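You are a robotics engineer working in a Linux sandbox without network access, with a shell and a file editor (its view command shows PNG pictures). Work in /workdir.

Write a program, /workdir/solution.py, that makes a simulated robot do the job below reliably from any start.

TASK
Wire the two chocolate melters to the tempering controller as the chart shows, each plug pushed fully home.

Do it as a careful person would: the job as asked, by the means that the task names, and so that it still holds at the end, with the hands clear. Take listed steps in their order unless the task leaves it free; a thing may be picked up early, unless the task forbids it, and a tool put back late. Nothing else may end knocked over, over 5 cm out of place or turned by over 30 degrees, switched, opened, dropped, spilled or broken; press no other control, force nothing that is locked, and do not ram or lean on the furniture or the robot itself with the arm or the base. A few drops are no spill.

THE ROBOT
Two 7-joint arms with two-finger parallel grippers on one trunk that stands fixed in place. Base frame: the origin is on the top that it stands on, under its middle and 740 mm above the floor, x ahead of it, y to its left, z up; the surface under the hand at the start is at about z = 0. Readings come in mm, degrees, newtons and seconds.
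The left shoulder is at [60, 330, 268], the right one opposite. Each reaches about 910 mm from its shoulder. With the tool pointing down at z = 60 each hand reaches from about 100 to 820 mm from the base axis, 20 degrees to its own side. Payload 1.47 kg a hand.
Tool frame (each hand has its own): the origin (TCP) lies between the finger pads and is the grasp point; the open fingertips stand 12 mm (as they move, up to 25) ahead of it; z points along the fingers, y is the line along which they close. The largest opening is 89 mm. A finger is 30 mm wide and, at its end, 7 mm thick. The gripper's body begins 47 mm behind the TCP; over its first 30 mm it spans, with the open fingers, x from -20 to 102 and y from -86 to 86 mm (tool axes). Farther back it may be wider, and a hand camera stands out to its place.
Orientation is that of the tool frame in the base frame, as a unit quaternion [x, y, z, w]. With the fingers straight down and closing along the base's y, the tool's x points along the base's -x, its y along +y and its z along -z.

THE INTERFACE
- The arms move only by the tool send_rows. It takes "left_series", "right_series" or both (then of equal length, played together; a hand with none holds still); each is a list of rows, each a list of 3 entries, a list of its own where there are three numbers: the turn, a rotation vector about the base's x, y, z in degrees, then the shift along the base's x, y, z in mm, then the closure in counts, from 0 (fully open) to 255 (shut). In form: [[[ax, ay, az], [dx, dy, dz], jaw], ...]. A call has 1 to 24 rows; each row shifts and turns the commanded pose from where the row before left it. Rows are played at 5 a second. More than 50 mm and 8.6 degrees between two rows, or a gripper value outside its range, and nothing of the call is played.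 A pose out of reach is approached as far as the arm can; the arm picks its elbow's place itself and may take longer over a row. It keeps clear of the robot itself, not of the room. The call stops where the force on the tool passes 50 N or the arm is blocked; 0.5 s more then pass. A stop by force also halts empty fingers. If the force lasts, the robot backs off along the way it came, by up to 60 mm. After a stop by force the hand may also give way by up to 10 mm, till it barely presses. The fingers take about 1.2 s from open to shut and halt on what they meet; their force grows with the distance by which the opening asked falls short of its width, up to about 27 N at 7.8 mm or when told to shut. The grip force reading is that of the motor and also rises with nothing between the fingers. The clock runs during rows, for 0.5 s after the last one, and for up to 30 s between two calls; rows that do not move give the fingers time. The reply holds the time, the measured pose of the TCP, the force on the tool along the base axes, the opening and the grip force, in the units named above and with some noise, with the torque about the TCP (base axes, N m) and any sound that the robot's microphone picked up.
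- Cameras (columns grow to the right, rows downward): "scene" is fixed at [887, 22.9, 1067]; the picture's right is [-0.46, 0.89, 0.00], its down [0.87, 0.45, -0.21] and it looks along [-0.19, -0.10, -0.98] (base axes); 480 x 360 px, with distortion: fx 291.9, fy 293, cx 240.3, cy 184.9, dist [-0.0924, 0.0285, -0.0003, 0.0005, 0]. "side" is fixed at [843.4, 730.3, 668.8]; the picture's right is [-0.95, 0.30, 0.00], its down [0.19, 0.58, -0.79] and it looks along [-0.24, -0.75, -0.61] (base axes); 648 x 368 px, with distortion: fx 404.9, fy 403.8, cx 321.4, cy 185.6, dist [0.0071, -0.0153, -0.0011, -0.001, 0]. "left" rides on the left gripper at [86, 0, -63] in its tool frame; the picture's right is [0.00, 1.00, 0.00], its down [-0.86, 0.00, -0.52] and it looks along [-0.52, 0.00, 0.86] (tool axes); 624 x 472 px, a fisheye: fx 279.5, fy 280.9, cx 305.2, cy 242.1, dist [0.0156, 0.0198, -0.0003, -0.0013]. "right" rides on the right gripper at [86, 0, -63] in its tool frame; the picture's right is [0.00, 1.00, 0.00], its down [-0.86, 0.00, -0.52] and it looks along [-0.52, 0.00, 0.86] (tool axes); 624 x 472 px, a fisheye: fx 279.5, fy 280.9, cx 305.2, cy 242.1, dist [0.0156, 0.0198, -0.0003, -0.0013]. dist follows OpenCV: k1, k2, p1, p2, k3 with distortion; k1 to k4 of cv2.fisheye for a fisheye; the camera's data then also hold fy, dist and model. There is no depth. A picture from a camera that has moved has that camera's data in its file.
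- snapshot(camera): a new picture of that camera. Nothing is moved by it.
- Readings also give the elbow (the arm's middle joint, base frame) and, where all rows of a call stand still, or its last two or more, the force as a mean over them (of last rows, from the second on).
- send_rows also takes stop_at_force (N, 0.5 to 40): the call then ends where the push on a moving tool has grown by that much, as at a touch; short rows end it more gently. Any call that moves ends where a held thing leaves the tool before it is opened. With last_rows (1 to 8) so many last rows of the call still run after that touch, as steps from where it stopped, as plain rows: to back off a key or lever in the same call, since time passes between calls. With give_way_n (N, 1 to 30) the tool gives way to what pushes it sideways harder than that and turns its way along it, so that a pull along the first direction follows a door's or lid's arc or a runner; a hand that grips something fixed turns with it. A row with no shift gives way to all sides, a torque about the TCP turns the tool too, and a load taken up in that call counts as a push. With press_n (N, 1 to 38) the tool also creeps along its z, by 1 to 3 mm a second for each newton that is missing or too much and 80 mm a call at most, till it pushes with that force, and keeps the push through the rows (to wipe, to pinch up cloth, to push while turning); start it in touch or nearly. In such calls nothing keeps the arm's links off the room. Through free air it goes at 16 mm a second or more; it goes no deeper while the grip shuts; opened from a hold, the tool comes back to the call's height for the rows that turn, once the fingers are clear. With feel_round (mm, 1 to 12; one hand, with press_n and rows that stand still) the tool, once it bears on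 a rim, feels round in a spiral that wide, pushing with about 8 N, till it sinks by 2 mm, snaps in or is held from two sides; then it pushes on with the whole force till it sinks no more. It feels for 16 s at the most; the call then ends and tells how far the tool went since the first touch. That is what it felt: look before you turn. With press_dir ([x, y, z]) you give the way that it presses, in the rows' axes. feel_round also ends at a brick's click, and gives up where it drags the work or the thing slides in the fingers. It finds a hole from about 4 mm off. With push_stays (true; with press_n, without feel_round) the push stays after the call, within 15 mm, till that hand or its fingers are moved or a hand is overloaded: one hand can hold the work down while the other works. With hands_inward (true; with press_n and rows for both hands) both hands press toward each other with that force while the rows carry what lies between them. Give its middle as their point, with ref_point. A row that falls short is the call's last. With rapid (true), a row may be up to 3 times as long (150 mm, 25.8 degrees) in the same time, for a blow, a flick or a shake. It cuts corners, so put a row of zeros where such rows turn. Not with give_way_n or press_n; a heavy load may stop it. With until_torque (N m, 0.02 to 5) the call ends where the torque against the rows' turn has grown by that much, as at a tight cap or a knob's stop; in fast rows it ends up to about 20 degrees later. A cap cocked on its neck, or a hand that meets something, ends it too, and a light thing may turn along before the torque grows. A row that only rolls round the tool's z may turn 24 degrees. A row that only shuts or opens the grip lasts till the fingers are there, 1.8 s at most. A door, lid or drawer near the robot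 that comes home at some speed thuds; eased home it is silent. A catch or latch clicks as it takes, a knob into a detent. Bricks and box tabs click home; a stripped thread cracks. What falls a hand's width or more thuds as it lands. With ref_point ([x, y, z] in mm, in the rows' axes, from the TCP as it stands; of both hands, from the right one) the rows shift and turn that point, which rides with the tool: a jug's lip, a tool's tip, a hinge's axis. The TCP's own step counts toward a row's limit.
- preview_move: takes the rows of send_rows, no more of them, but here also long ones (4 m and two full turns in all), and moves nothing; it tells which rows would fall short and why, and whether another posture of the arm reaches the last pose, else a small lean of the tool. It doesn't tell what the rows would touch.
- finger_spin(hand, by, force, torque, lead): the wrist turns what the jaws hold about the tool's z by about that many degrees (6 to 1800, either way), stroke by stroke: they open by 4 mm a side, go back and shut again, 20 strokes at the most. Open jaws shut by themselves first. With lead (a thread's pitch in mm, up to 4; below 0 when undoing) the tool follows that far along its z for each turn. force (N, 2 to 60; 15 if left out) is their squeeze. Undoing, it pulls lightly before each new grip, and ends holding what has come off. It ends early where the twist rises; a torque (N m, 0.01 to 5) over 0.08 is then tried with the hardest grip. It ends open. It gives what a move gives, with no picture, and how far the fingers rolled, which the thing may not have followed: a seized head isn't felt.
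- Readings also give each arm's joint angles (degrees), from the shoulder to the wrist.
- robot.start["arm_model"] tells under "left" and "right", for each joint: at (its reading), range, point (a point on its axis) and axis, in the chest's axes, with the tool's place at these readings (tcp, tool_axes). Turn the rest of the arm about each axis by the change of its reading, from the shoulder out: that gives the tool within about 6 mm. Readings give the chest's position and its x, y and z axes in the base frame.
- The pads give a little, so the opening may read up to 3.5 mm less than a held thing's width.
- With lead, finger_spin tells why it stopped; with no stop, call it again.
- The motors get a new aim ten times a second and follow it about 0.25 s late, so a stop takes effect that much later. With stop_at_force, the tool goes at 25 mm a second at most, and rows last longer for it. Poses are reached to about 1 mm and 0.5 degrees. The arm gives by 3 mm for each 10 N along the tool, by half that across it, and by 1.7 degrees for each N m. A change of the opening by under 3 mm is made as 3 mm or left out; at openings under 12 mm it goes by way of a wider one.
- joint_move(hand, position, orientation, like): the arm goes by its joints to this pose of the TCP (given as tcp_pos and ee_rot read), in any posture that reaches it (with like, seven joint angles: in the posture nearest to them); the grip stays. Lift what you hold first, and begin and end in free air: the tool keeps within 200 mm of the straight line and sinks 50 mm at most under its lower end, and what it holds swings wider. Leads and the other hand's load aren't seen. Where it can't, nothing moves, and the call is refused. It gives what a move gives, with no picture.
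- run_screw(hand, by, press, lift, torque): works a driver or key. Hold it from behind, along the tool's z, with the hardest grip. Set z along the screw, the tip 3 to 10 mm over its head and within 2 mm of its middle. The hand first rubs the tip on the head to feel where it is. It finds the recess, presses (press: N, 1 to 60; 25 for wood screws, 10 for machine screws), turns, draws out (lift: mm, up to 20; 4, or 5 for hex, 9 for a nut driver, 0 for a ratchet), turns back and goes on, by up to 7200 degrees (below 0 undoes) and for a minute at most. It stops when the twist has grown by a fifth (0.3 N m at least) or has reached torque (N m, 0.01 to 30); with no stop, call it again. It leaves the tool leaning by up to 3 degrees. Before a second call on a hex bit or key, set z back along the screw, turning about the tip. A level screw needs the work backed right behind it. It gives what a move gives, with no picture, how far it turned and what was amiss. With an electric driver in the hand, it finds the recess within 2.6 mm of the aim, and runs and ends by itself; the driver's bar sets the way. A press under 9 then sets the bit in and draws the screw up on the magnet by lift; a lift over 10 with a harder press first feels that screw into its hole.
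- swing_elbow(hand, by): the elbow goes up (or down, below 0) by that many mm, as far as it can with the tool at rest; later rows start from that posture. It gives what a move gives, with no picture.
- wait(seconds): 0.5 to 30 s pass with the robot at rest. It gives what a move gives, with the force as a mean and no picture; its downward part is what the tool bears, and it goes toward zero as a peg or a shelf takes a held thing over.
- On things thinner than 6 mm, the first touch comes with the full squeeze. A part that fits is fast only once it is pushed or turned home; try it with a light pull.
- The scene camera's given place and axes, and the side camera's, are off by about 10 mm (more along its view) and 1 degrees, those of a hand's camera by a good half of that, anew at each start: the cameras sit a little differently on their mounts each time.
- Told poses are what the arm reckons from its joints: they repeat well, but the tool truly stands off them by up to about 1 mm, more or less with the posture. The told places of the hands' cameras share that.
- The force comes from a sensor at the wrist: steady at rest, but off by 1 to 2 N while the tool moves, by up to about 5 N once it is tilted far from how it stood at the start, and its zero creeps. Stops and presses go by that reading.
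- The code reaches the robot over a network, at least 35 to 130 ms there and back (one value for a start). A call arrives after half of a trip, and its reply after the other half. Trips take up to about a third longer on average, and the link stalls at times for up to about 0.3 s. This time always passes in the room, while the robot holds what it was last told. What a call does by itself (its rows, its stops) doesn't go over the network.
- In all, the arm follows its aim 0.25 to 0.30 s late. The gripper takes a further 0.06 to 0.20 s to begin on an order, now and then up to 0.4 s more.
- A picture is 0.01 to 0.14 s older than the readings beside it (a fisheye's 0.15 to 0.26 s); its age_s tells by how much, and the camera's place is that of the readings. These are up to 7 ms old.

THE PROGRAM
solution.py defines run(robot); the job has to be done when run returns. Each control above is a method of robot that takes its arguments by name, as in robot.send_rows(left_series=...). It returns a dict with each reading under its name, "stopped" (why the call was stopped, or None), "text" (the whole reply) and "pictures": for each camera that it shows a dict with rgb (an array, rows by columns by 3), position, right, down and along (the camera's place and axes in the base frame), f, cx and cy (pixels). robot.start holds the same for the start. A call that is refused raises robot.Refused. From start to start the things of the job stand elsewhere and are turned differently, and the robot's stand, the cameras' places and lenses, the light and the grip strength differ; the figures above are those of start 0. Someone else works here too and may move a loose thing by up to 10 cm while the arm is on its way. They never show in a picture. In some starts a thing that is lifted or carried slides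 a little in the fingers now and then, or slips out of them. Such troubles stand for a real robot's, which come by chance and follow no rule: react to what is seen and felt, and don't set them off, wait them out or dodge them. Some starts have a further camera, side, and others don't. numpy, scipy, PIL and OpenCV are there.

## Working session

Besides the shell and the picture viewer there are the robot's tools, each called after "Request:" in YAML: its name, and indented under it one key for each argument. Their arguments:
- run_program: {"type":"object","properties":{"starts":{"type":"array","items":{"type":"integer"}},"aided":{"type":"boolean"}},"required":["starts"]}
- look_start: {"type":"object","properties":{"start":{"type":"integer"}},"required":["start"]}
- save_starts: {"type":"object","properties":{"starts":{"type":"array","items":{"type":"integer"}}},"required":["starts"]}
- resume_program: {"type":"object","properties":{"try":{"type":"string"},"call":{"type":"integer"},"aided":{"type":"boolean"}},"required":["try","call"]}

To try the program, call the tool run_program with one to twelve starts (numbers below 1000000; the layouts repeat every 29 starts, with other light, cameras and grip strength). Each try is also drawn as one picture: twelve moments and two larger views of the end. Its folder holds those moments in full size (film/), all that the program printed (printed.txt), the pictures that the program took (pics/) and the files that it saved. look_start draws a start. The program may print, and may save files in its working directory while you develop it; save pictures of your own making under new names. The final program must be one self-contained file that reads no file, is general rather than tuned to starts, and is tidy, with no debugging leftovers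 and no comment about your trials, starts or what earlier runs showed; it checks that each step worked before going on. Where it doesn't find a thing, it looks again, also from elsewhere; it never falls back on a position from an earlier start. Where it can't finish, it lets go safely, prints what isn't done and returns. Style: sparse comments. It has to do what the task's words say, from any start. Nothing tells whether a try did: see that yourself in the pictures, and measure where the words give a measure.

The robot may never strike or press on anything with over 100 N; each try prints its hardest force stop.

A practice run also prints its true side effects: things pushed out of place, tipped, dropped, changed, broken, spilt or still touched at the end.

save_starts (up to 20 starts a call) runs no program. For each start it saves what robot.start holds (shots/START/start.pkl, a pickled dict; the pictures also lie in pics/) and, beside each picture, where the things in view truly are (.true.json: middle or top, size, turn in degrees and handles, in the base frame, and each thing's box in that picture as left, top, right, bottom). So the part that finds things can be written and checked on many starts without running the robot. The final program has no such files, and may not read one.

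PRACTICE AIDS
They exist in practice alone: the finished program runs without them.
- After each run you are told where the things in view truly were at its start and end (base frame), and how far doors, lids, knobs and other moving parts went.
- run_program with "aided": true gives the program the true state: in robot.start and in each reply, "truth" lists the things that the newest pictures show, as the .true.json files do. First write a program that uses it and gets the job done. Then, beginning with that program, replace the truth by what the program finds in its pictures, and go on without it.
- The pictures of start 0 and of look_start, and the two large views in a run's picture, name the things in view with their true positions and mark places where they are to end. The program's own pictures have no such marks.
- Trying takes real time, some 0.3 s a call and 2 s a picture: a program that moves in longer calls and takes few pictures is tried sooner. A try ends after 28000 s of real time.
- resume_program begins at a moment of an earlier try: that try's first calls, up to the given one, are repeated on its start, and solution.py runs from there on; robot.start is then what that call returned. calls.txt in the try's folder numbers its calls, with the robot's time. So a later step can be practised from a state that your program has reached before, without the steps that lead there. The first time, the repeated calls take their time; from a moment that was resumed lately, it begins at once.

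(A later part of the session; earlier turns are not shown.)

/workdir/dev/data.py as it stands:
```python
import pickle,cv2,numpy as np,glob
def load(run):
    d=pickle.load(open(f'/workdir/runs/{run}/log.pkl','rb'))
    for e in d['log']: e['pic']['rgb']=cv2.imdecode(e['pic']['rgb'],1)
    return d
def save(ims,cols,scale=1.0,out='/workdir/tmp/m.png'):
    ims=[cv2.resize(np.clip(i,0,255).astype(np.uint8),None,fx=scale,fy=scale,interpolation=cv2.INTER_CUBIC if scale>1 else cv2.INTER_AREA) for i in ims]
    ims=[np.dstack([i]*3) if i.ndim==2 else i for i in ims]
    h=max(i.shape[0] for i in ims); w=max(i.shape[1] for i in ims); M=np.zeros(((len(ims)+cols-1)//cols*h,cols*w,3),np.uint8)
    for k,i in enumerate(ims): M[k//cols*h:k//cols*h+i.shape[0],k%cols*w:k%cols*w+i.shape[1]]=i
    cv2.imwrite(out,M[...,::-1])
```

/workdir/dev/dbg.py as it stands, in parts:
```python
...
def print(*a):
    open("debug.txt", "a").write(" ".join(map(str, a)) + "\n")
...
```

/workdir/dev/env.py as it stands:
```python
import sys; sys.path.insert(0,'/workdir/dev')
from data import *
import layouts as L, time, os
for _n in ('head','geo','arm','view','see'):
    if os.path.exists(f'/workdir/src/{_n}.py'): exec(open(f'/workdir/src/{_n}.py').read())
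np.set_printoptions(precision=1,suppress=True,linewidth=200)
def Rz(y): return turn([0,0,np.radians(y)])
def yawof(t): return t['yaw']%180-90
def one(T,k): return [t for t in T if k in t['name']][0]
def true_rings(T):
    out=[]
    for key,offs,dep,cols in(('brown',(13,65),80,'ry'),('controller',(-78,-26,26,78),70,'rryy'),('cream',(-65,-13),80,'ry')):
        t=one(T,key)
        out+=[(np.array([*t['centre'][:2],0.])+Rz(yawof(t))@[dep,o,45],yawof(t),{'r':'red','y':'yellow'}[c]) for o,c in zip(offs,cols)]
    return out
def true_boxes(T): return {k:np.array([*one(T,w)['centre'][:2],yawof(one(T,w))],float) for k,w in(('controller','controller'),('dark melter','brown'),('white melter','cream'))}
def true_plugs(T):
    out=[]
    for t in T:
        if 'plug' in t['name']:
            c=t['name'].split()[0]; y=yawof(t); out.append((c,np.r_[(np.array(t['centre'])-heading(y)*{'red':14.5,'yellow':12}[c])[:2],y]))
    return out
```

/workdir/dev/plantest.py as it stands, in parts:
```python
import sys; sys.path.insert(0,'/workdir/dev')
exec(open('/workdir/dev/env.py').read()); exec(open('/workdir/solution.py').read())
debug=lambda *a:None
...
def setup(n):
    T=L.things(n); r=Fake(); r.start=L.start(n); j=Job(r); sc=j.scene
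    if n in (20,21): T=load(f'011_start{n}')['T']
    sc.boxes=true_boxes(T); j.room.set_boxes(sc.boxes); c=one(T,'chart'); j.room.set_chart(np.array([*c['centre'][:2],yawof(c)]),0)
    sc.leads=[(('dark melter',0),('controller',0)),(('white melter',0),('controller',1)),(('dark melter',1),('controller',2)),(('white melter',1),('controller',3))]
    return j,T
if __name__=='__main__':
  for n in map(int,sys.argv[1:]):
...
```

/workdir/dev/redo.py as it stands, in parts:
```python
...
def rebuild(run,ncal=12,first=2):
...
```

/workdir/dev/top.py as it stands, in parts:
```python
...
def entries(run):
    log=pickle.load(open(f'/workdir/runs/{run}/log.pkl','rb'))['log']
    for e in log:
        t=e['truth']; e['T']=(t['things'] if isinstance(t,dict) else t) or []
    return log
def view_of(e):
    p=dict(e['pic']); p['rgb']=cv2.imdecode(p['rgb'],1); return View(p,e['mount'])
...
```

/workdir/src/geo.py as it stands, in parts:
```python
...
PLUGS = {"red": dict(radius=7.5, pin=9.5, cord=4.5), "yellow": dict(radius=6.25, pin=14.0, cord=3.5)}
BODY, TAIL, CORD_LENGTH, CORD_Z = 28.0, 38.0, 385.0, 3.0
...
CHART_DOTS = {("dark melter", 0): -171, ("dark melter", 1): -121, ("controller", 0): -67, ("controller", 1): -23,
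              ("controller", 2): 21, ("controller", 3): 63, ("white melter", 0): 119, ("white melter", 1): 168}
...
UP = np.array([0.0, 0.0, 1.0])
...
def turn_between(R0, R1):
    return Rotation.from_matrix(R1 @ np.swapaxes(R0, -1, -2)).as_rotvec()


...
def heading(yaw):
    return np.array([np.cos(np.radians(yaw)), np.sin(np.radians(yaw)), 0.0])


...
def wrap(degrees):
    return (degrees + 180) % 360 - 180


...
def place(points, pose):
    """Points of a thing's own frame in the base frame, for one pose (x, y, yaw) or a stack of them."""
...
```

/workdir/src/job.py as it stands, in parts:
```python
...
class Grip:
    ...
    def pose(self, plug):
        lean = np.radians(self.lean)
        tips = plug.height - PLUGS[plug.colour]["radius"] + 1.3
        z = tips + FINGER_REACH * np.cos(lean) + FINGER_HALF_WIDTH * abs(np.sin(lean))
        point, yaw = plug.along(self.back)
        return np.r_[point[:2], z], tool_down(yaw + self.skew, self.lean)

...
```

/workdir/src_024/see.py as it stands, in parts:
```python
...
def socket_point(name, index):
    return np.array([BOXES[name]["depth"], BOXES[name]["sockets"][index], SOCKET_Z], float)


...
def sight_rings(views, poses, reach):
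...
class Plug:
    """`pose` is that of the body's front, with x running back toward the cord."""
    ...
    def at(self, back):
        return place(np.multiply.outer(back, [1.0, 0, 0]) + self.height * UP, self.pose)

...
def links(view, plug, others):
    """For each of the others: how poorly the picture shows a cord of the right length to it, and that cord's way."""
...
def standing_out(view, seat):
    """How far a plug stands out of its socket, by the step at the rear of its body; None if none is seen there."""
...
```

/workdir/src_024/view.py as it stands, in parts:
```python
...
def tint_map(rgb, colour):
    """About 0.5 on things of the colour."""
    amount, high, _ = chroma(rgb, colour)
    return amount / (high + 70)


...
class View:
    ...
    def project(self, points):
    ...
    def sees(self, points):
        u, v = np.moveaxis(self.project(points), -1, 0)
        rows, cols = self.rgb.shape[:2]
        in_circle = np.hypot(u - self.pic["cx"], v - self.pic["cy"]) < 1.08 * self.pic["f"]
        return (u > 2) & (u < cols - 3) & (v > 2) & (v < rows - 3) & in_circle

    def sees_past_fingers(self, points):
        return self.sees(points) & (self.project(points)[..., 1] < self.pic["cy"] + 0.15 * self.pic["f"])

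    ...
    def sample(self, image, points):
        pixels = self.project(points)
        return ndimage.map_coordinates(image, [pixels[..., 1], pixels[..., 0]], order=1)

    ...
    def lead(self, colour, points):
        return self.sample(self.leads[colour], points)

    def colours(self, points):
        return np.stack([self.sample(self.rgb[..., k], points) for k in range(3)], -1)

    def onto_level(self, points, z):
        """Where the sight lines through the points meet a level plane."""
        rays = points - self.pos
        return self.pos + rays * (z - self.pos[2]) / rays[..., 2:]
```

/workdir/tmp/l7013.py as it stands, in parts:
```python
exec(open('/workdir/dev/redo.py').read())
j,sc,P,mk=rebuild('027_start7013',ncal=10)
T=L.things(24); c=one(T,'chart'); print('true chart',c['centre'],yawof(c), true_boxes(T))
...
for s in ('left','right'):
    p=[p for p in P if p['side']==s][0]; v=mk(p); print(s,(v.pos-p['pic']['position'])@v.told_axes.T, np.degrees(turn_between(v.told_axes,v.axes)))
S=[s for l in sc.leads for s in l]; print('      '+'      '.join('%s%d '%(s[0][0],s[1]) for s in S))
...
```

View /workdir/tmp/m.png

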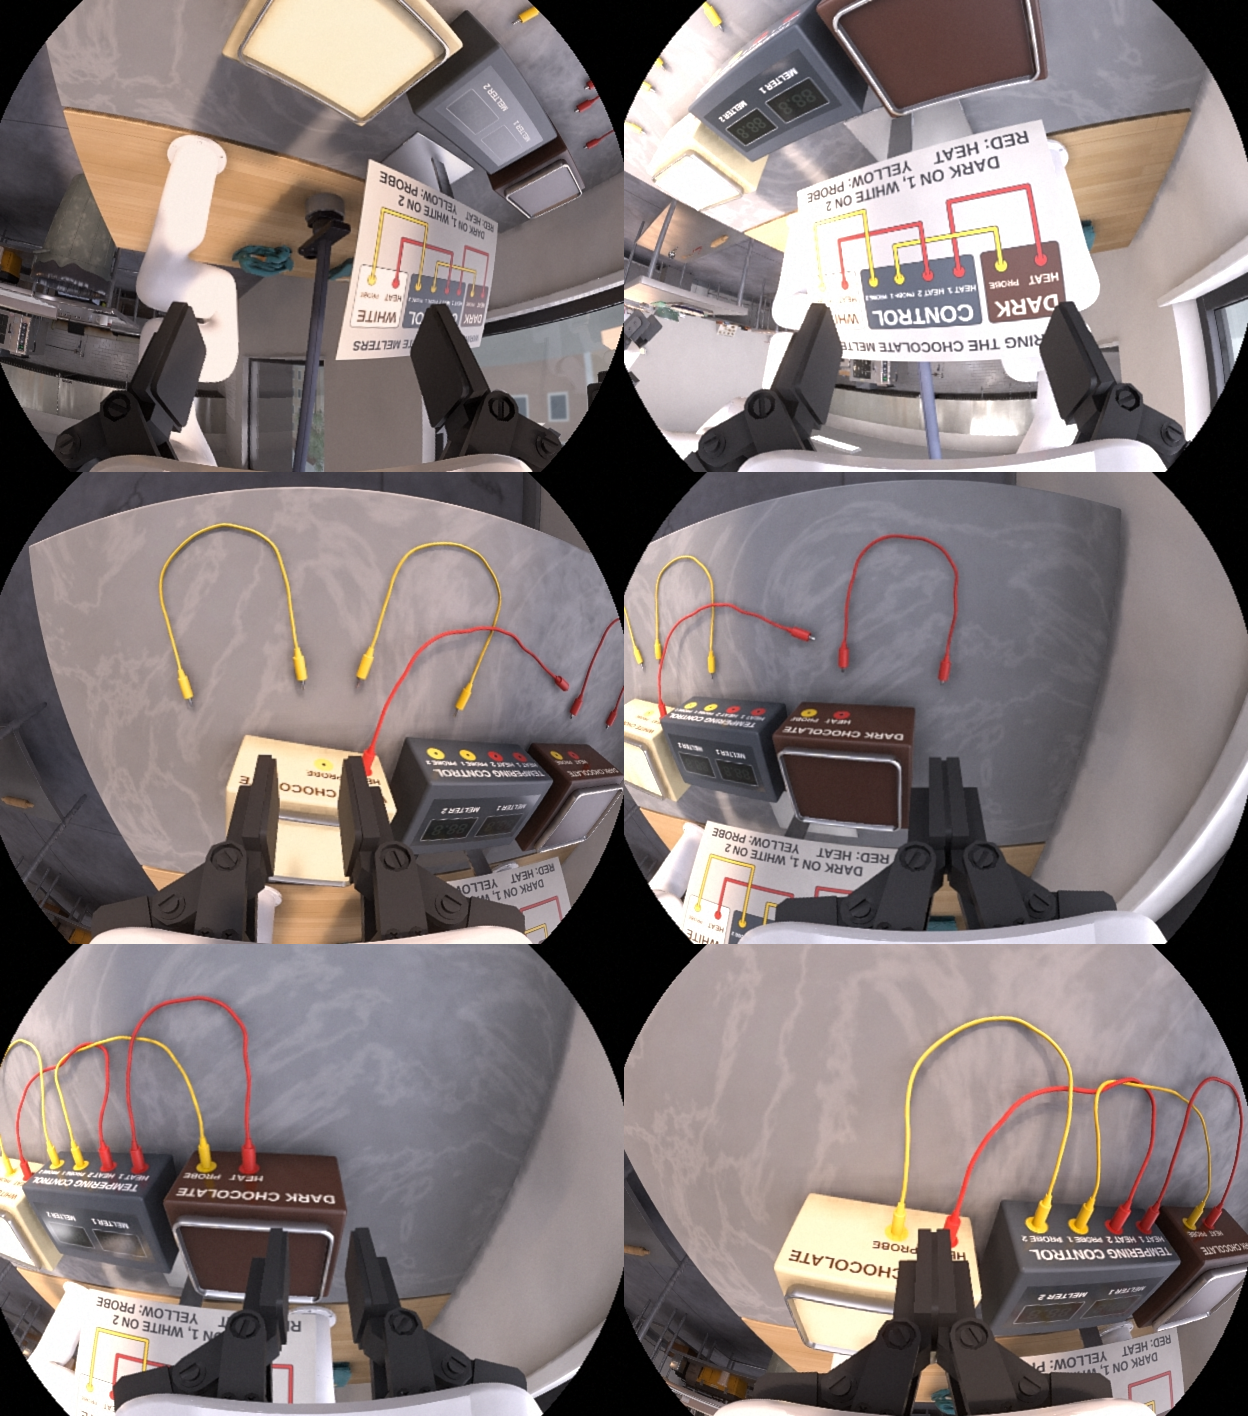

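```bash
cd /workdir; ls runs/*/log.pkl | wc -l; ls runs/*/log.pkl | sed 's/runs\///; s/_start.*//' | uniq -c; du -shc runs/*/log.pkl | tail -1; nproc; free -g; python3 - <<'E'
import pickle
log=pickle.load(open('/workdir/runs/026_start5003/log.pkl','rb'))['log']
e=log[30]; print(e.keys()); t=e['truth']; T=t['things'] if isinstance(t,dict) else t
for x in T: print(x)
E
```

```text
53
      1 003
      1 004
      1 005
      5 011
      1 014
      8 015
      8 020
      8 021
     12 022
      8 026
1.6G	total
2
               total        used        free      shared  buff/cache   available
Mem:               3           0           3           0           0           3
Swap:              0           0           0
dict_keys(['call', 'side', 'pic', 'truth', 'mount', 'boxes', 'entered'])
{'name': 'red heater lead', 'centre': [642.0, 147.0, 22.0], 'corners': [[548.0, 239.0, 45.0], [562.0, 47.0, 45.0], [677.0, 81.0, 13.0], [675.0, 210.0, 12.0]], 'top_z': 45.0}
{'name': 'red plug', 'centre': [540.0, 46.0, 45.0], 'size': [15.0, 15.0, 48.0], 'yaw': 93.0, 'tilt': 90, 'foot_top_z': [36.0, 54.0]}
{'name': 'red plug', 'centre': [526.0, 240.0, 45.0], 'size': [15.0, 15.0, 48.0], 'yaw': 88.0, 'tilt': 91, 'foot_top_z': [37.0, 53.0]}
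{'name': 'yellow probe lead', 'centre': [703.0, 419.0, 2.0], 'corners': [[593.0, 465.0, 6.0], [634.0, 321.0, 6.0], [757.0, 372.0, 2.0], [724.0, 486.0, 2.0]], 'top_z': 6.0}
{'name': 'yellow plug', 'centre': [611.0, 314.0, 6.0], 'size': [12.0, 12.0, 52.0], 'yaw': 106.0, 'tilt': 90, 'foot_top_z': [0.0, 13.0]}
{'name': 'yellow plug', 'centre': [570.0, 458.0, 6.0], 'size': [12.0, 12.0, 52.0], 'yaw': 106.0, 'tilt': 90, 'foot_top_z': [0.0, 13.0]}
{'name': 'red heater lead', 'centre': [775.0, -208.0, 3.0], 'corners': [[673.0, -144.0, 7.0], [691.0, -293.0, 7.0], [828.0, -253.0, 2.0], [816.0, -151.0, 2.0]], 'top_z': 7.0}
{'name': 'red plug', 'centre': [669.0, -296.0, 8.0], 'size': [15.0, 15.0, 48.0], 'yaw': 97.0, 'tilt': 90, 'foot_top_z': [0.0, 15.0]}
{'name': 'red plug', 'centre': [652.0, -147.0, 8.0], 'size': [15.0, 15.0, 48.0], 'yaw': 97.0, 'tilt': 90, 'foot_top_z': [0.0, 15.0]}
{'name': 'yellow probe lead', 'centre': [717.0, 62.0, 2.0], 'corners': [[626.0, 135.0, 6.0], [623.0, -16.0, 6.0], [754.0, 3.0, 2.0], [754.0, 127.0, 2.0]], 'top_z': 6.0}
{'name': 'yellow plug', 'centre': [599.0, -15.0, 6.0], 'size': [12.0, 12.0, 52.0], 'yaw': 88.0, 'tilt': 90, 'foot_top_z': [0.0, 13.0]}
{'name': 'yellow plug', 'centre': [602.0, 135.0, 6.0], 'size': [12.0, 12.0, 52.0], 'yaw': 90.0, 'tilt': 90, 'foot_top_z': [0.0, 13.0]}
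{'name': 'tempering controller', 'centre': [455.0, 69.0, 52.0], 'size': [220.0, 140.0, 103.0], 'yaw': 92.0, 'tilt': 0, 'foot_top_z': [0.0, 103.0]}
{'name': 'brown melter', 'centre': [444.0, -162.0, 65.0], 'size': [190.0, 160.0, 129.0], 'yaw': 95.0, 'tilt': 0, 'foot_top_z': [0.0, 129.0]}
{'name': 'cream melter', 'centre': [436.0, 309.0, 65.0], 'size': [190.0, 160.0, 129.0], 'yaw': 87.0, 'tilt': 0, 'foot_top_z': [0.0, 129.0]}
{'name': 'wiring chart', 'centre': [237.0, 50.0, 190.0], 'size': [420.0, 142.0, 379.0], 'yaw': 87.0, 'tilt': 0, 'foot_top_z': [0.0, 379.0]}
```

```bash
cd /workdir; cat > dev/mkouts.py <<'E'
# patches round every socket in every logged view, with the true state
import glob
exec(open('/workdir/dev/redo.py').read())
SO=list(CHART_DOTS); data=[]
BACKS=np.arange(-4,BODY+30,0.5); SIDES=np.arange(-16,16.1,0.5)
def patch(view,seat):
    r=PLUGS[seat.colour]['radius']
    full=place(view.pos-seat.at(BODY),[0,0,-seat.pose[2]]); sight=full*[0,1,1]
    toward=sight/np.linalg.norm(sight); across=np.cross([1,0,0],toward)
    pts=place(np.multiply.outer(BACKS,[1,0,0])[:,None]+np.outer(SIDES,across)-0.5*r*toward+seat.height*UP,seat.pose)
    return dict(rgb=view.colours(pts).astype(np.uint8),lead=view.lead(seat.colour,pts).astype(np.float16),sight=full,
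                past=view.sees_past_fingers(seat.at(np.array([10,50]))).all(),old=standing_out(view,seat),px=view.project(seat.at(np.array([10,50]))))
for d in sorted(glob.glob('runs/02*/log.pkl')):
    name=d.split('/')[1]; log=entries(name); j,T=setup(int(name.split('start')[1])%29); sc=j.scene
    for e in log[12:]:
        if e['pic']['position'][2]<235 or not e['boxes']: continue
        v=view_of(e); sc.boxes=dict(e['boxes'])
        sg=sight_rings([v],sc.boxes,12)
        try: tb=true_boxes(e['T'])
        except IndexError: continue
        for n in sc.boxes:
            if np.abs(place(socket_point(n,0),tb[n])-place(socket_point(n,0),sc.boxes[n])).max()>2.5: sc.boxes[n]=tb[n]
        for s in SO:
            seat=sc.seat(s)
            if not v.sees(seat.at(np.array([10,50]))).all(): continue
            out=None
            for t in e['T']:
                if t['name']==seat.colour+' plug':
                    x,y,z=place(np.array(t['centre'])-seat.at(0),[0,0,-seat.pose[2]])
                    if abs(y)<6 and abs(z)<5 and x<32: out=x-{'red':14.5,'yellow':12}[seat.colour]
            if out is None and s in e['entered']: continue
            data.append(dict(run=name,call=e['call'],socket=s,colour=seat.colour,out=out,**patch(v,seat)))
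    print(name,len(data),flush=True)
    del log
# the overexposed start
j,sc,P,mk=rebuild('027_start7013',ncal=10)
since={('white melter',0):270,('white melter',1):2600}
for p in P[10:]:
    if p['pic']['position'][2]<235: continue
    v=mk(p); sg=sight_rings([v],sc.boxes,12)
    if p['t']>260: sc.boxes['white melter']=np.array([433.3,216.6,-9.4]) if p['t']<3200 else np.array([432.2,216.9,-9.5])
    for s in since:
        seat=sc.seat(s)
        if v.sees(seat.at(np.array([10,50]))).all():
            data.append(dict(run='7013',call=p['call'],socket=s,colour=seat.colour,out=0 if p['t']>since[s] else None,**patch(v,seat)))
pickle.dump(data,open('tmp/outs.pkl','wb'))
E
time python3 dev/mkouts.py | tail -3
```

```text
026_start5015 12601
026_start5022 13257
calib 0.12253685777545367 36 {'controller': array([448.7, -26.4,  -5. ]), 'dark melter': array([ 425.9, -260.9,   -3.4]), 'white melter': array([435.3, 219.2,  -9.3])}
real	6m19.907s
user	5m43.116s
sys	0m5.067s
```

```bash
cd /workdir; cat > tmp/eo.py <<'E'
exec(open('/workdir/dev/env.py').read())
import pickle,collections
D=pickle.load(open('tmp/outs.pkl','rb'))
def ang(d):
    x,y,z=d['sight']; return np.degrees(np.arctan2(abs(y),z)), np.degrees(np.arctan2(x,np.hypot(y,z))), np.linalg.norm(d['sight'])
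def report(key):
    rows=collections.defaultdict(list)
    for d in D:
        if not d['past']: continue
        a,b,r=ang(d); rows[(d['socket'][0][0]+d['colour'][0],int(a//25)*25 if a<50 else 50)].append(d)
    for k in sorted(rows):
        S=[d for d in rows[k] if d['out'] is not None]; E=[d for d in rows[k] if d['out'] is None]
        err=np.array([d[key]-d['out'] for d in S if d[key] is not None])
        print(k,'seated %4d missed %3d'%(len(S),sum(d[key] is None for d in S)),'err',np.percentile(err,[0,1,50,99,100]) if len(err) else '','>4:',(err>4).sum(),'| empty %4d false %d'%(len(E),sum(d[key] is not None for d in E)))
if __name__=='__main__':
    report('old')
    bad=[d for d in D if d['past'] and ang(d)[0]<50 and ((d['out'] is None)!=(d['old'] is None) or d['out'] is not None and d['old']-d['out']>4)]
    print(len(bad),collections.Counter((d['run'],d['socket'],d['out'] is None) for d in bad))
    ims=[]
    for d in bad[::max(1,len(bad)//96)][:96]:
        im=np.ascontiguousarray(d['rgb'][...,::-1]); cv2.putText(im,'%s'%d['old'],(2,120),0,0.35,(0,0,0),1); cv2.putText(im,d['run'][-4:],(2,108),0,0.35,(255,0,0),1); ims.append(im)
    while len(ims)%16: ims.append(ims[0]*0)
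    cv2.imwrite('tmp/m.png',cv2.resize(np.vstack([np.hstack(ims[k:k+16]) for k in range(0,len(ims),16)]),None,fx=1.4,fy=1.4))
E
python3 tmp/eo.py
```

```text
('cr', 0) seated   60 missed   0 err [-1.3 -1.3  0.1  2.5  2.5] >4: 0 | empty  158 false 1
('cr', 25) seated 1059 missed   2 err [-2.4 -1.5  0.3  2.2  2.8] >4: 0 | empty 1082 false 0
('cr', 50) seated   48 missed   0 err [-0.7 -0.7  1.1  3.   3.1] >4: 0 | empty   65 false 0
('cy', 0) seated   92 missed   0 err [-1.6 -1.   0.3  1.9  2.2] >4: 0 | empty  198 false 1
('cy', 25) seated  953 missed   1 err [-2.7 -1.8  0.4  2.3  8.5] >4: 1 | empty 1146 false 0
('cy', 50) seated   39 missed   2 err [-0.9 -0.8  0.5  2.4  2.4] >4: 0 | empty   90 false 0
('dr', 0) seated  122 missed   0 err [-4.  -3.5 -0.4  1.9  1.9] >4: 0 | empty  262 false 0
('dr', 25) seated   13 missed   0 err [-1.8 -1.8 -0.   2.3  2.4] >4: 0 | empty   65 false 0
('dr', 50) seated  162 missed   0 err [-2.3 -1.7  0.5  3.4  3.4] >4: 0 | empty  425 false 0
('dy', 0) seated  245 missed   9 err [-2.6 -2.5  0.   1.8  5.7] >4: 1 | empty  122 false 0
('dy', 25) seated   86 missed   0 err [-1.5 -1.2  0.8  3.3  3.3] >4: 0 | empty   42 false 0
('dy', 50) seated  411 missed   2 err [-1.5 -1.4  0.8  3.8  4.6] >4: 2 | empty  140 false 0
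('wr', 0) seated  357 missed   3 err [-1.7 -1.2  0.2  3.   4. ] >4: 1 | empty  154 false 0
('wr', 25) seated   82 missed   0 err [-1.8 -1.7 -0.   1.7  2.5] >4: 0 | empty   51 false 0
('wr', 50) seated  426 missed   4 err [-2.6 -2.2  0.   7.   8.5] >4: 22 | empty  169 false 0
('wy', 0) seated  158 missed   9 err [-2.  -1.2  0.4  3.3  3.8] >4: 0 | empty  362 false 7
('wy', 25) seated   34 missed   0 err [-1.  -0.8  0.3  2.6  2.8] >4: 0 | empty   85 false 0
('wy', 50) seated  174 missed  16 err [-1.8 -1.4  0.3  3.5  3.5] >4: 0 | empty  431 false 19
36 Counter({('7013', ('white melter', 1), False): 9, ('022_start1033', ('dark melter', 1), False): 8, ('020_start1017', ('white melter', 1), True): 4, ('022_start1030', ('white melter', 0), False): 3, ('7013', ('white melter', 1), True): 3, ('026_start5015', ('dark melter', 1), False): 2, ('020_start1019', ('controller', 2), False): 1, ('020_start1020', ('controller', 3), True): 1, ('020_start1026', ('controller', 0), False): 1, ('020_start1026', ('controller', 1), False): 1, ('020_start1026', ('controller', 2), False): 1, ('022_start1033', ('controller', 1), True): 1, ('026_start5005', ('white melter', 0), False): 1})
```

View /workdir/tmp/m.png

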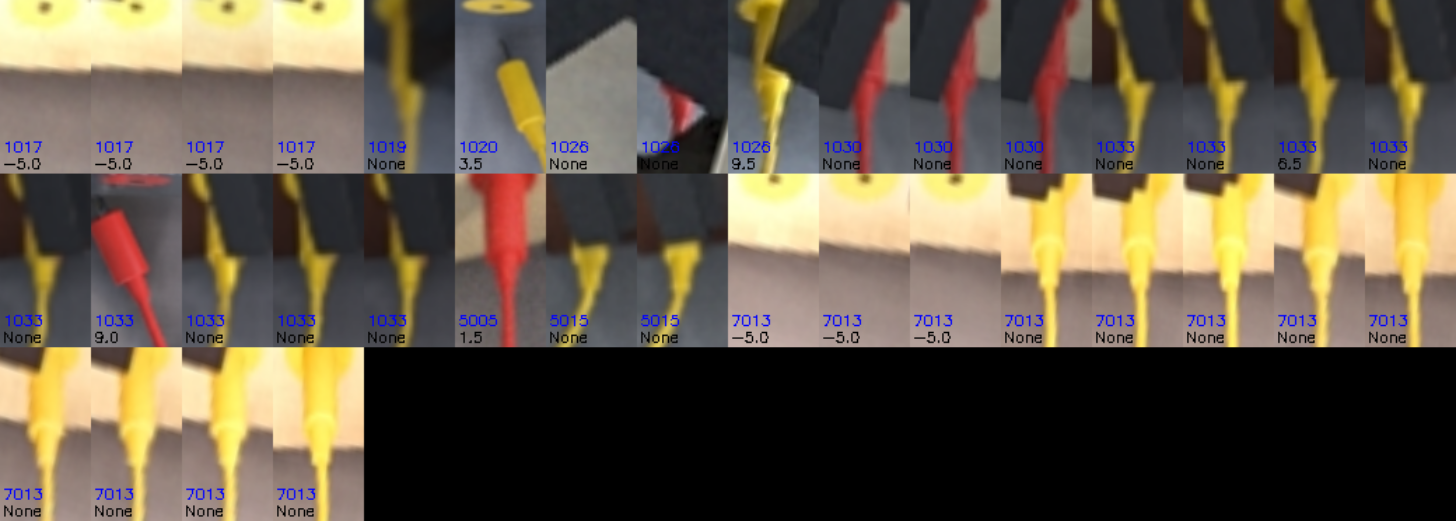

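```bash
cd /workdir; cat > tmp/eo2.py <<'E'
__name__='x'; exec(open('tmp/eo.py').read())
BACKS=np.arange(-4,BODY+30,0.5); SIDES=np.arange(-16,16.1,0.5)
def new(d,kind,least=0.1,frac=0.82):
    r=PLUGS[d['colour']]['radius']
    rows=(BACKS>=BODY-12)&(BACKS<BODY+24); cols=np.abs(SIDES)<=r+4.01; backs=BACKS[rows]
    t=(tint_map(d['rgb'].astype(np.float32),d['colour']) if kind=='tint' else d['lead'].astype(float))[rows][:,cols]
    t=t-np.minimum(t[:,:1],t[:,-1:])
    core=np.percentile(t[:14],75)
    d['core']=core
    if core<least: return None
    widths=0.5*np.clip((t/core-0.3)/0.4,0,1).sum(1)
    body=np.median(widths[:14])
    if not 1.5*r<body<2.6*r or widths[14:].min()>frac*body: return None
    return backs[14+np.argmax(widths[14:]<frac*body)]-BODY
for d in D: d['past']=d['past'] and d['px'][0][1]<242+0.11*280
report('old')
for kind,least in(('tint',0.1),('lead',0.3)):
    print(kind)
    for d in D: d[kind]=new(d,kind,least)
    report(kind)
    print(np.percentile([d['core'] for d in D if d['past'] and d['out'] is not None],[0,0.5,2,50])*100,np.percentile([d['core'] for d in D if d['past'] and d['out'] is None],[50,98,99.5,100])*100)
E
python3 tmp/eo2.py
```

```text
('cr', 0) seated   56 missed   0 err [-1.3 -1.3  0.1  2.2  2.5] >4: 0 | empty  148 false 1
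('cr', 25) seated  568 missed   2 err [-1.8 -1.5  0.5  2.1  2.5] >4: 0 | empty  540 false 0
('cr', 50) seated   25 missed   0 err [-0.7 -0.7  0.7  3.   3.1] >4: 0 | empty   49 false 0
('cy', 0) seated   89 missed   0 err [-1.6 -1.   0.3  1.9  2.2] >4: 0 | empty  182 false 1
('cy', 25) seated  402 missed   0 err [-2.4 -1.8  0.5  3.2  8.5] >4: 1 | empty  583 false 0
('cy', 50) seated    7 missed   1 err [-0.2 -0.1  0.5  1.9  1.9] >4: 0 | empty   24 false 0
('dr', 0) seated   94 missed   0 err [-2.7 -2.4 -0.   1.9  1.9] >4: 0 | empty  170 false 0
('dr', 25) seated   13 missed   0 err [-1.8 -1.8 -0.   2.3  2.4] >4: 0 | empty   63 false 0
('dr', 50) seated  136 missed   0 err [-2.3 -1.8  0.3  2.8  3.4] >4: 0 | empty  311 false 0
('dy', 0) seated  199 missed   0 err [-2.6 -2.5  0.   1.8  1.9] >4: 0 | empty   99 false 0
('dy', 25) seated   83 missed   0 err [-1.5 -1.2  0.7  3.3  3.3] >4: 0 | empty   38 false 0
('dy', 50) seated  302 missed   2 err [-1.5 -1.4  0.7  3.1  4.3] >4: 1 | empty  109 false 0
('wr', 0) seated  252 missed   0 err [-1.7 -1.2  0.2  3.   4. ] >4: 1 | empty  105 false 0
('wr', 25) seated   69 missed   0 err [-1.8 -1.7  0.   1.8  2.5] >4: 0 | empty   47 false 0
('wr', 50) seated  332 missed   4 err [-2.6 -2.5 -0.1  7.4  8.5] >4: 22 | empty  107 false 0
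('wy', 0) seated   94 missed   0 err [-0.5 -0.5  0.6  3.3  3.8] >4: 0 | empty  224 false 4
('wy', 25) seated   34 missed   0 err [-1.  -0.8  0.3  2.6  2.8] >4: 0 | empty   85 false 0
('wy', 50) seated  132 missed  16 err [-1.8 -1.3  0.6  3.5  3.5] >4: 0 | empty  372 false 19
tint
('cr', 0) seated   56 missed   0 err [-1.3 -1.3 -0.   2.2  2.5] >4: 0 | empty  148 false 1
('cr', 25) seated  568 missed   2 err [-2.5 -1.7  0.3  2.   2.4] >4: 0 | empty  540 false 0
('cr', 50) seated   25 missed   0 err [-1.6 -1.3  0.2  2.2  2.3] >4: 0 | empty   49 false 0
('cy', 0) seated   89 missed   0 err [-1.6 -1.5  0.1  1.7  1.9] >4: 0 | empty  182 false 1
('cy', 25) seated  402 missed   0 err [-3.8 -2.9  0.1  3.2  8.5] >4: 1 | empty  583 false 0
('cy', 50) seated    7 missed   0 err [-0.7 -0.6  0.5  3.1  3.1] >4: 0 | empty   24 false 0
('dr', 0) seated   94 missed   0 err [-1.9 -1.8  0.3  2.   2.8] >4: 0 | empty  170 false 0
('dr', 25) seated   13 missed   0 err [-1.5 -1.4 -0.2  3.2  3.4] >4: 0 | empty   63 false 10
('dr', 50) seated  136 missed   0 err [-2.3 -1.5  0.5  3.7  8.5] >4: 1 | empty  311 false 45
('dy', 0) seated  199 missed   0 err [-2.8 -2.6 -0.4  1.3  1.8] >4: 0 | empty   99 false 0
('dy', 25) seated   83 missed   0 err [-1.5 -1.4  0.7  2.3  2.6] >4: 0 | empty   38 false 0
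('dy', 50) seated  302 missed   1 err [-2.5 -2.1  0.7  3.3  8.7] >4: 2 | empty  109 false 0
('wr', 0) seated  252 missed   0 err [-1.4 -1.2  0.3  3.   3. ] >4: 0 | empty  105 false 0
('wr', 25) seated   69 missed   0 err [-2.  -2.  -0.1  1.8  2.5] >4: 0 | empty   47 false 0
('wr', 50) seated  332 missed   0 err [-2.2 -1.9 -0.2  3.7  5.2] >4: 2 | empty  107 false 0
('wy', 0) seated   94 missed   0 err [-0.8 -0.8  1.   3.5  3.5] >4: 0 | empty  224 false 0
('wy', 25) seated   34 missed   0 err [-0.9 -0.9  0.1  2.8  3.3] >4: 0 | empty   85 false 0
('wy', 50) seated  132 missed   0 err [-4.8 -3.2  2.6  8.   8.5] >4: 41 | empty  372 false 0
[ 0.  28.3 31.9 44. ] [ 0.  10.  12.1 52.3]
lead
('cr', 0) seated   56 missed   0 err [-1.3 -1.3  0.1  2.2  2.5] >4: 0 | empty  148 false 1
('cr', 25) seated  568 missed   2 err [-3.  -1.5  0.5  2.   2.5] >4: 0 | empty  540 false 0
('cr', 50) seated   25 missed   0 err [-0.6 -0.6  0.2  2.7  2.8] >4: 0 | empty   49 false 0
('cy', 0) seated   89 missed   0 err [-1.6 -1.5  0.2  1.9  2.2] >4: 0 | empty  182 false 1
('cy', 25) seated  402 missed   1 err [-2.9 -2.3  0.3  4.2  8.5] >4: 5 | empty  583 false 0
('cy', 50) seated    7 missed   1 err [-0.2 -0.1  0.5  1.9  1.9] >4: 0 | empty   24 false 0
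('dr', 0) seated   94 missed   0 err [-1.9 -1.9  0.5  2.5  2.8] >4: 0 | empty  170 false 0
('dr', 25) seated   13 missed   0 err [-1.8 -1.8 -0.   2.8  2.9] >4: 0 | empty   63 false 0
('dr', 50) seated  136 missed   0 err [-2.3 -2.2  0.6  3.7 10. ] >4: 1 | empty  311 false 18
('dy', 0) seated  199 missed   0 err [-2.6 -2.5  0.   1.8  1.9] >4: 0 | empty   99 false 0
('dy', 25) seated   83 missed   0 err [-1.5 -1.2  0.7  2.8  2.8] >4: 0 | empty   38 false 0
('dy', 50) seated  302 missed   1 err [-1.6 -1.5  0.7  3.5  8.7] >4: 1 | empty  109 false 0
('wr', 0) seated  252 missed   0 err [-1.7 -1.2  0.3  3.   3.5] >4: 0 | empty  105 false 0
('wr', 25) seated   69 missed   0 err [-1.8 -1.7 -0.1  2.1  2.5] >4: 0 | empty   47 false 0
('wr', 50) seated  332 missed   0 err [-2.6 -2.5 -0.1  4.2  5.2] >4: 6 | empty  107 false 0
('wy', 0) seated   94 missed   0 err [-0.3 -0.3  1.1  3.3  3.5] >4: 0 | empty  224 false 0
('wy', 25) seated   34 missed   0 err [-0.9 -0.8  0.3  2.8  3.3] >4: 0 | empty   85 false 0
('wy', 50) seated  132 missed  13 err [-1.8 -1.2  2.2  7.9 10. ] >4: 34 | empty  372 false 83
[  0.   63.3  74.7 100. ] [  0.   35.8  68.2 100. ]
```

```bash
cd /workdir; cat > dev/mkpairs.py <<'E'
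# surveys in which the pairing of a colour matters, with true ends
import glob
exec(open('/workdir/dev/redo.py').read())
os.makedirs('tmp/pairs',exist_ok=True); n=0
def true_ends(T,colour):
    out=[]
    for i,t in enumerate(T):
        if t['name'].startswith(colour) and t['name'].endswith('lead'):
            ps=[u for u in T[i+1:i+3] if u['name']==colour+' plug']
            if len(ps)<2 or T[i+1]['name']!=colour+' plug': return None
            for u in ps:
                c=np.array(u['centre']); tail=min(np.array(t['corners']),key=lambda k:np.linalg.norm(k-c))
                y=yawof(u); y=y if heading(y)@(tail-c)>0 else wrap(y+180)
                out.append((np.r_[(c-heading(y)*{'red':14.5,'yellow':12}[colour])[:2],y],c[2]))
    return out if len(out)==4 else None
for d in sorted(glob.glob('runs/02*/log.pkl')):
    name=d.split('/')[1]; log=entries(name)
    starts=[int(l.split()[2])for l in open(d[:-7]+'debug.txt') if l.startswith('survey call')]; counts=[int(l.split()[4])for l in open(d[:-7]+'debug.txt') if l.startswith('survey call')]
    calls=[e['call'] for e in log]
    for call,cnt in zip(starts,counts):
        k=int(np.argmin(np.abs(np.array(calls)-call))); E=log[k-cnt+1:k+1]
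        for colour in PLUGS:
            ends=next(filter(None,(true_ends(e['T'],colour) for e in E)),None)
            if not ends: continue
            seated=[z>40 for _,z in ends]
            if all(seated[:2]) or all(seated[2:]) or not any(seated): continue
            pickle.dump(dict(run=name,call=call,colour=colour,ends=ends,views=[dict(pic=e['pic'],mount=e['mount']) for e in E]),open('tmp/pairs/%03d.pkl'%n,'wb')); n+=1
    print(name,n,flush=True); del log
j,sc,P,mk=rebuild('027_start7006')
def ent(p):
    v=mk(p); q=dict(p['pic']); q['rgb']=cv2.imencode('.png',q['rgb'])[1]
    return dict(pic=q,mount=np.r_[(v.pos-q['position'])@v.told_axes.T,np.degrees(turn_between(v.told_axes,v.axes))])
seat=sc.seat(('dark melter',1))
pickle.dump(dict(run='7006',call=385,colour='yellow',ends=[(seat.pose,45),(np.array([620.,115,-12]),6.25),(np.array([663.,284,12]),6.25),(np.array([655.,39,41]),6.25)],views=[ent(p) for p in P[41:49]]),open('tmp/pairs/%03d.pkl'%n,'wb'))
E
time python3 dev/mkpairs.py | tail -3; grep -h "sorted" runs/02*/debug.txt | awk '{print}' | python3 -c "
import sys,re
import numpy as np
m=[]
for l in sys.stdin:
    v=[float(x) for x in re.search(r'\[(.*?)\]',l)[1].split()]
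    if len(v)>1 and np.isfinite(v[1]): m.append(v[1]-v[0])
print(len(m),np.histogram(m,[0,1,2,3,4,6,8,12,20,99])[0])"
```

```text
026_start5015 124
026_start5022 132
calib 0.18249760968175463 61 {'controller': array([481.2,  32.7,   3.6]), 'dark melter': array([ 477.9, -202.3,    4.2]), 'white melter': array([505.8, 270. ,  -8.6])}
1248 [ 15   4   6  16  44  67 113 185 798]
real	0m10.262s
user	0m9.266s
sys	0m0.880s
```

```bash
cd /workdir; cat > dev/pairs.py <<'E'
import glob,sys
exec(open('/workdir/dev/redo.py').read())
def margins(tag,only=None):
    res={}
    for f in sorted(glob.glob('tmp/pairs/*.pkl')):
        n=int(f[-7:-4])
        if only and n not in only: continue
        c=pickle.load(open(f,'rb')); V=[view_of(e) for e in c['views']]
        ends=[Plug(c['colour'],p,z) for p,z in c['ends']]; M=np.zeros((4,4))
        for i,end in enumerate(ends):
            near=sorted(V,key=lambda v:np.linalg.norm(v.pos-end.at(100)))[:3]
            M[i]=np.min([[l[0] for l in links(v,end,ends)] for v in near],0)
        M=np.minimum(M,M.T); right=M[0,1]+M[2,3]; wrong=min(M[0,2]+M[1,3],M[0,3]+M[1,2]); res[n]=(right,wrong,c['run'],c['call'],len(V))
    pickle.dump(res,open('tmp/margins_%s.pkl'%tag,'wb'))
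    m=np.array([r[1]-r[0] for r in res.values()]); print(tag,len(m),np.histogram(m,[-99,0,2,4,6,8,12,20,99])[0],'right',np.percentile([r[0] for r in res.values()],[10,50,90,100]))
    print('  ',' '.join('%d:%.1f/%.1f'%(n,r[0],r[1]) for n,r in res.items() if r[1]-r[0]<10 or only),flush=True)
if __name__=='__main__' or _n=='__main__': pass
E
cat > tmp/m0.py <<'E'
exec(open('dev/pairs.py').read()); margins('old')
E
time python3 tmp/m0.py
```

```text
old 133 [  4   4   4   5   5   4   2 105] right [ 3.9  5.5  9.6 34.2]
   8:4.3/4.9 9:4.6/8.9 10:4.9/7.5 11:4.3/7.7 12:4.5/7.6 13:5.3/6.8 16:4.2/10.0 17:4.7/10.9 21:4.4/5.0 39:4.3/10.2 40:5.9/15.9 42:31.8/23.1 45:4.3/10.6 58:3.5/4.7 63:5.9/15.5 67:4.0/11.6 69:8.2/7.9 102:4.8/13.1 106:7.2/10.9 124:3.6/9.7 125:5.0/14.6 126:5.2/10.6 127:5.0/11.7 128:5.5/11.0 129:11.9/11.2 132:9.1/9.0
real	5m13.753s
user	5m1.179s
sys	0m0.553s
```

```bash
cd /workdir; cat > tmp/m1.py <<'E'
exec(open('dev/pairs.py').read())
ims=[]
for n in map(int,sys.argv[1:]):
    c=pickle.load(open('tmp/pairs/%03d.pkl'%n,'rb')); V=[view_of(e) for e in c['views']]
    ends=[Plug(c['colour'],p,z) for p,z in c['ends']]; mid=np.mean([e.pose[1] for e in ends])
    v=min(V,key=lambda v:abs(v.pos[1]-mid))
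    im=top([v],x0=520,x1=860,y0=mid-280,y1=mid+280,res=1.1)[:,:509].copy()
    for k,e in enumerate(ends):
        p=v.onto_level(e.at(5),4); cv2.putText(im,'AABB'[k],(int((p[1]-mid+280)/1.1)+8,int((p[0]-520)/1.1)+10),0,0.5,(0,255,0),1)
    cv2.putText(im,'%d %s %d v%d'%(n,c['run'],c['call'],len(V)),(4,300),0,0.5,(0,255,0),1); ims.append(im)
while len(ims)%3: ims.append(ims[0]*0)
cv2.imwrite('tmp/m.png',np.vstack([np.hstack(ims[k:k+3]) for k in range(0,len(ims),3)]))
E
python3 tmp/m1.py 8 10 13 16 21 39 42 58 69 106 126 129
```

```text
(no output)
```

View /workdir/tmp/m.png

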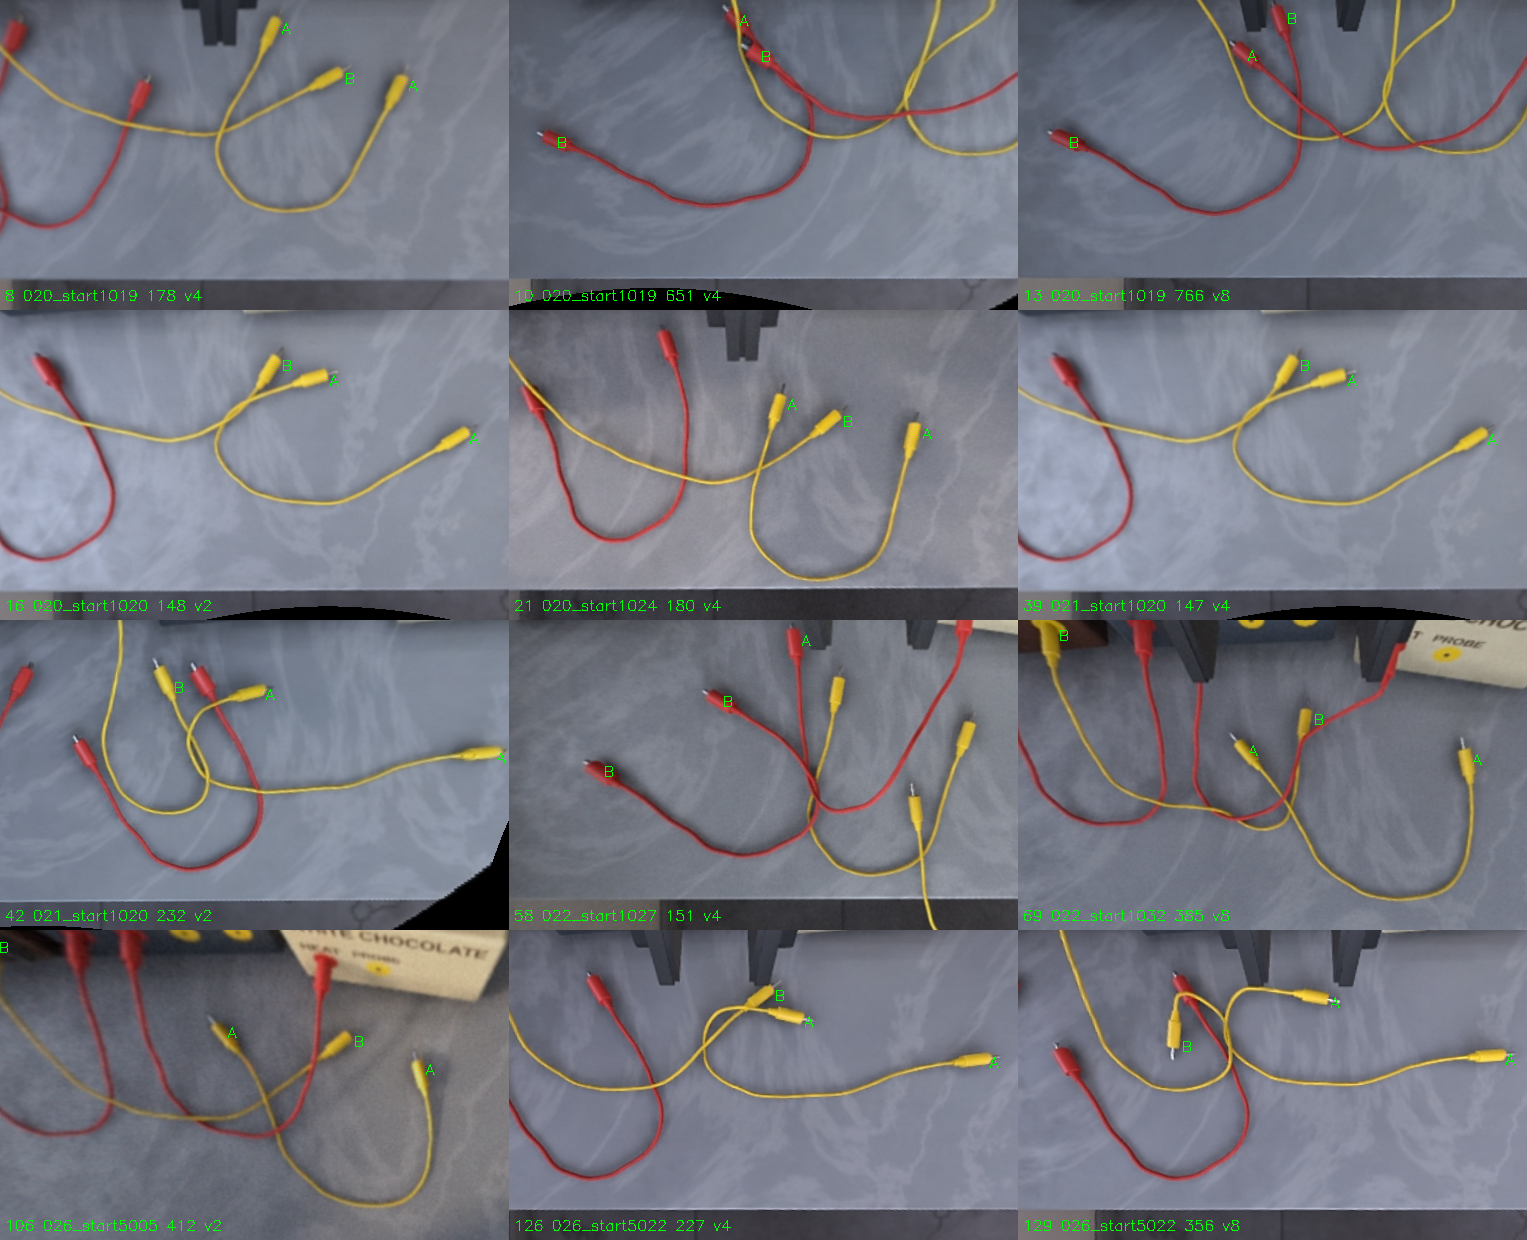

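```bash
cd /workdir; cat > tmp/m2.py <<'E'
exec(open('dev/pairs.py').read())
HARD=[8,10,13,16,21,39,42,45,58,69,106,124,126,129,132,40,63,67,102]
W=dict()
def trace_cord(view, plug, length):
    ends = view.onto_level(plug.at(np.array([TAIL - 6, TAIL])), CORD_Z)
    paths, yaws = ends[None, 1:], np.arctan2(*(ends[1] - ends[0])[1::-1])[None]
    costs, bends = np.zeros(1), np.zeros(1)
    turns = np.radians(W['turns'])
    other=[c for c in PLUGS if c!=plug.colour][0]
    img=np.maximum(view.leads[plug.colour],np.minimum(view.leads[other]+view.leads[plug.colour],W['cover']))
    for done in range(6, length, 6):
        old, bend = np.repeat(np.arange(len(costs)), len(turns)), np.tile(turns, len(costs))
        yaws = yaws[old] + bend
        step = 6 * np.c_[np.cos(yaws), np.sin(yaws), 0 * yaws]
        points = paths[old, -1] + step
        colour = (view.sample(img, points) + view.sample(img, points - step / 2)) / 2
        miss = np.where(view.sees(points), np.clip(1 - colour / 0.8, 0, 1) ** 2, 0.5)
        costs = costs[old] + W['m']*miss + W['b'] * bend ** 2 + W['d'] * (bend - bends[old]) ** 2
        order = np.argsort(costs)
        keys = np.rint(np.c_[points[:, :2] / 1.5, yaws / 0.15])[order] @ [1e7, 1e3, 1]
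        keep = order[np.sort(np.unique(keys, return_index=True)[1])[:500]]
        paths = np.concatenate([paths[old[keep]], points[keep, None]], 1)
        yaws, bends, costs = yaws[keep], bend[keep], costs[keep]
        yield done, costs, paths
T0=[-30, -20, -12, -6, 0, 6, 12, 20, 30]; T1=[-30,-22,-15,-9,-4,0,4,9,15,22,30]
for a in sys.argv[1:]:
    m,b,d,cv,t=eval(a); W.update(m=m,b=b,d=d,cover=cv,turns=t); margins(a,HARD)
E
(python3 tmp/m2.py 1,2,1,0,T0 1,2,1,0.5,T0 2,8,8,0.55,T1 > tmp/a.txt &  python3 tmp/m2.py 2,4,16,0.55,T1 3,12,4,0.55,T1 4,6,25,0.6,T1 > tmp/b.txt; wait); cat tmp/a.txt tmp/b.txt
```

```text
1,2,1,0,T0 19 [4 4 2 3 3 3 0 0] right [ 3.9  4.9  9.7 31.8]
   8:4.3/4.9 10:4.9/7.5 13:5.3/6.8 16:4.2/10.0 21:4.4/5.0 39:4.3/10.2 40:5.9/15.9 42:31.8/23.1 45:4.3/10.6 58:3.5/4.7 63:5.9/15.5 67:4.0/11.6 69:8.2/7.9 102:4.8/13.1 106:7.2/10.9 124:3.6/9.7 126:5.2/10.6 129:11.9/11.2 132:9.1/9.0
1,2,1,0.5,T0 19 [2 7 1 4 2 3 0 0] right [ 3.5  4.5  7.3 31.8]
   8:4.3/5.0 10:4.4/6.9 13:5.1/6.6 16:4.2/10.0 21:4.5/5.0 39:4.3/10.2 40:5.9/15.8 42:31.8/23.6 45:3.2/7.4 58:3.5/4.7 63:3.3/13.1 67:4.0/11.6 69:4.6/6.1 102:4.8/13.1 106:6.4/7.1 124:3.6/9.7 126:5.1/10.6 129:11.1/11.0 132:5.8/6.5
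2,8,8,0.55,T1 19 [2 1 5 4 3 4 0 0] right [ 8.2  9.9 14.8 34.5]
   8:9.0/12.7 10:9.0/11.6 13:9.9/13.0 16:8.0/14.0 21:8.4/10.6 39:8.2/14.3 40:11.5/22.4 42:34.5/30.9 45:9.3/12.0 58:10.0/10.5 63:8.6/18.2 67:8.1/17.4 69:11.0/16.5 102:10.2/21.7 106:12.3/17.9 124:8.5/14.3 126:11.3/17.3 129:24.9/23.6 132:10.8/16.2
2,4,16,0.55,T1 19 [2 2 6 2 3 4 0 0] right [ 6.6  8.2 13.4 33.5]
   8:8.3/10.5 10:7.6/10.1 13:8.2/10.2 16:6.5/13.0 21:7.5/9.4 39:6.7/12.7 40:9.4/21.0 42:33.5/29.1 45:7.1/11.3 58:7.7/8.1 63:7.2/17.8 67:6.7/15.1 69:9.2/12.6 102:9.5/19.1 106:11.8/15.0 124:6.4/12.8 126:8.8/15.1 129:19.6/18.7 132:9.0/12.4
3,12,4,0.55,T1 19 [1 2 2 5 4 3 2 0] right [10.4 11.8 20.2 36.2]
   8:10.8/15.8 10:10.5/13.2 13:11.0/15.1 16:10.9/16.6 21:11.8/13.9 39:10.6/16.2 40:14.2/23.9 42:36.2/36.5 45:11.8/16.1 58:12.7/12.8 63:10.8/21.2 67:10.3/22.0 69:15.3/22.4 102:13.5/26.9 106:17.6/24.7 124:9.8/16.3 126:13.9/20.3 129:30.8/29.6 132:14.5/29.4
4,6,25,0.6,T1 19 [1 2 4 5 3 3 1 0] right [ 8.9 11.1 20.1 35.2]
   8:11.3/15.8 10:11.0/12.5 13:11.1/14.0 16:8.9/15.8 21:10.8/13.4 39:9.1/14.9 40:12.4/23.5 42:35.2/37.6 45:10.4/14.5 58:10.7/10.7 63:10.7/21.7 67:8.9/19.2 69:13.3/18.2 102:13.5/26.1 106:18.2/23.3 124:8.7/14.8 126:12.1/18.9 129:27.4/25.9 132:13.0/16.8
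```

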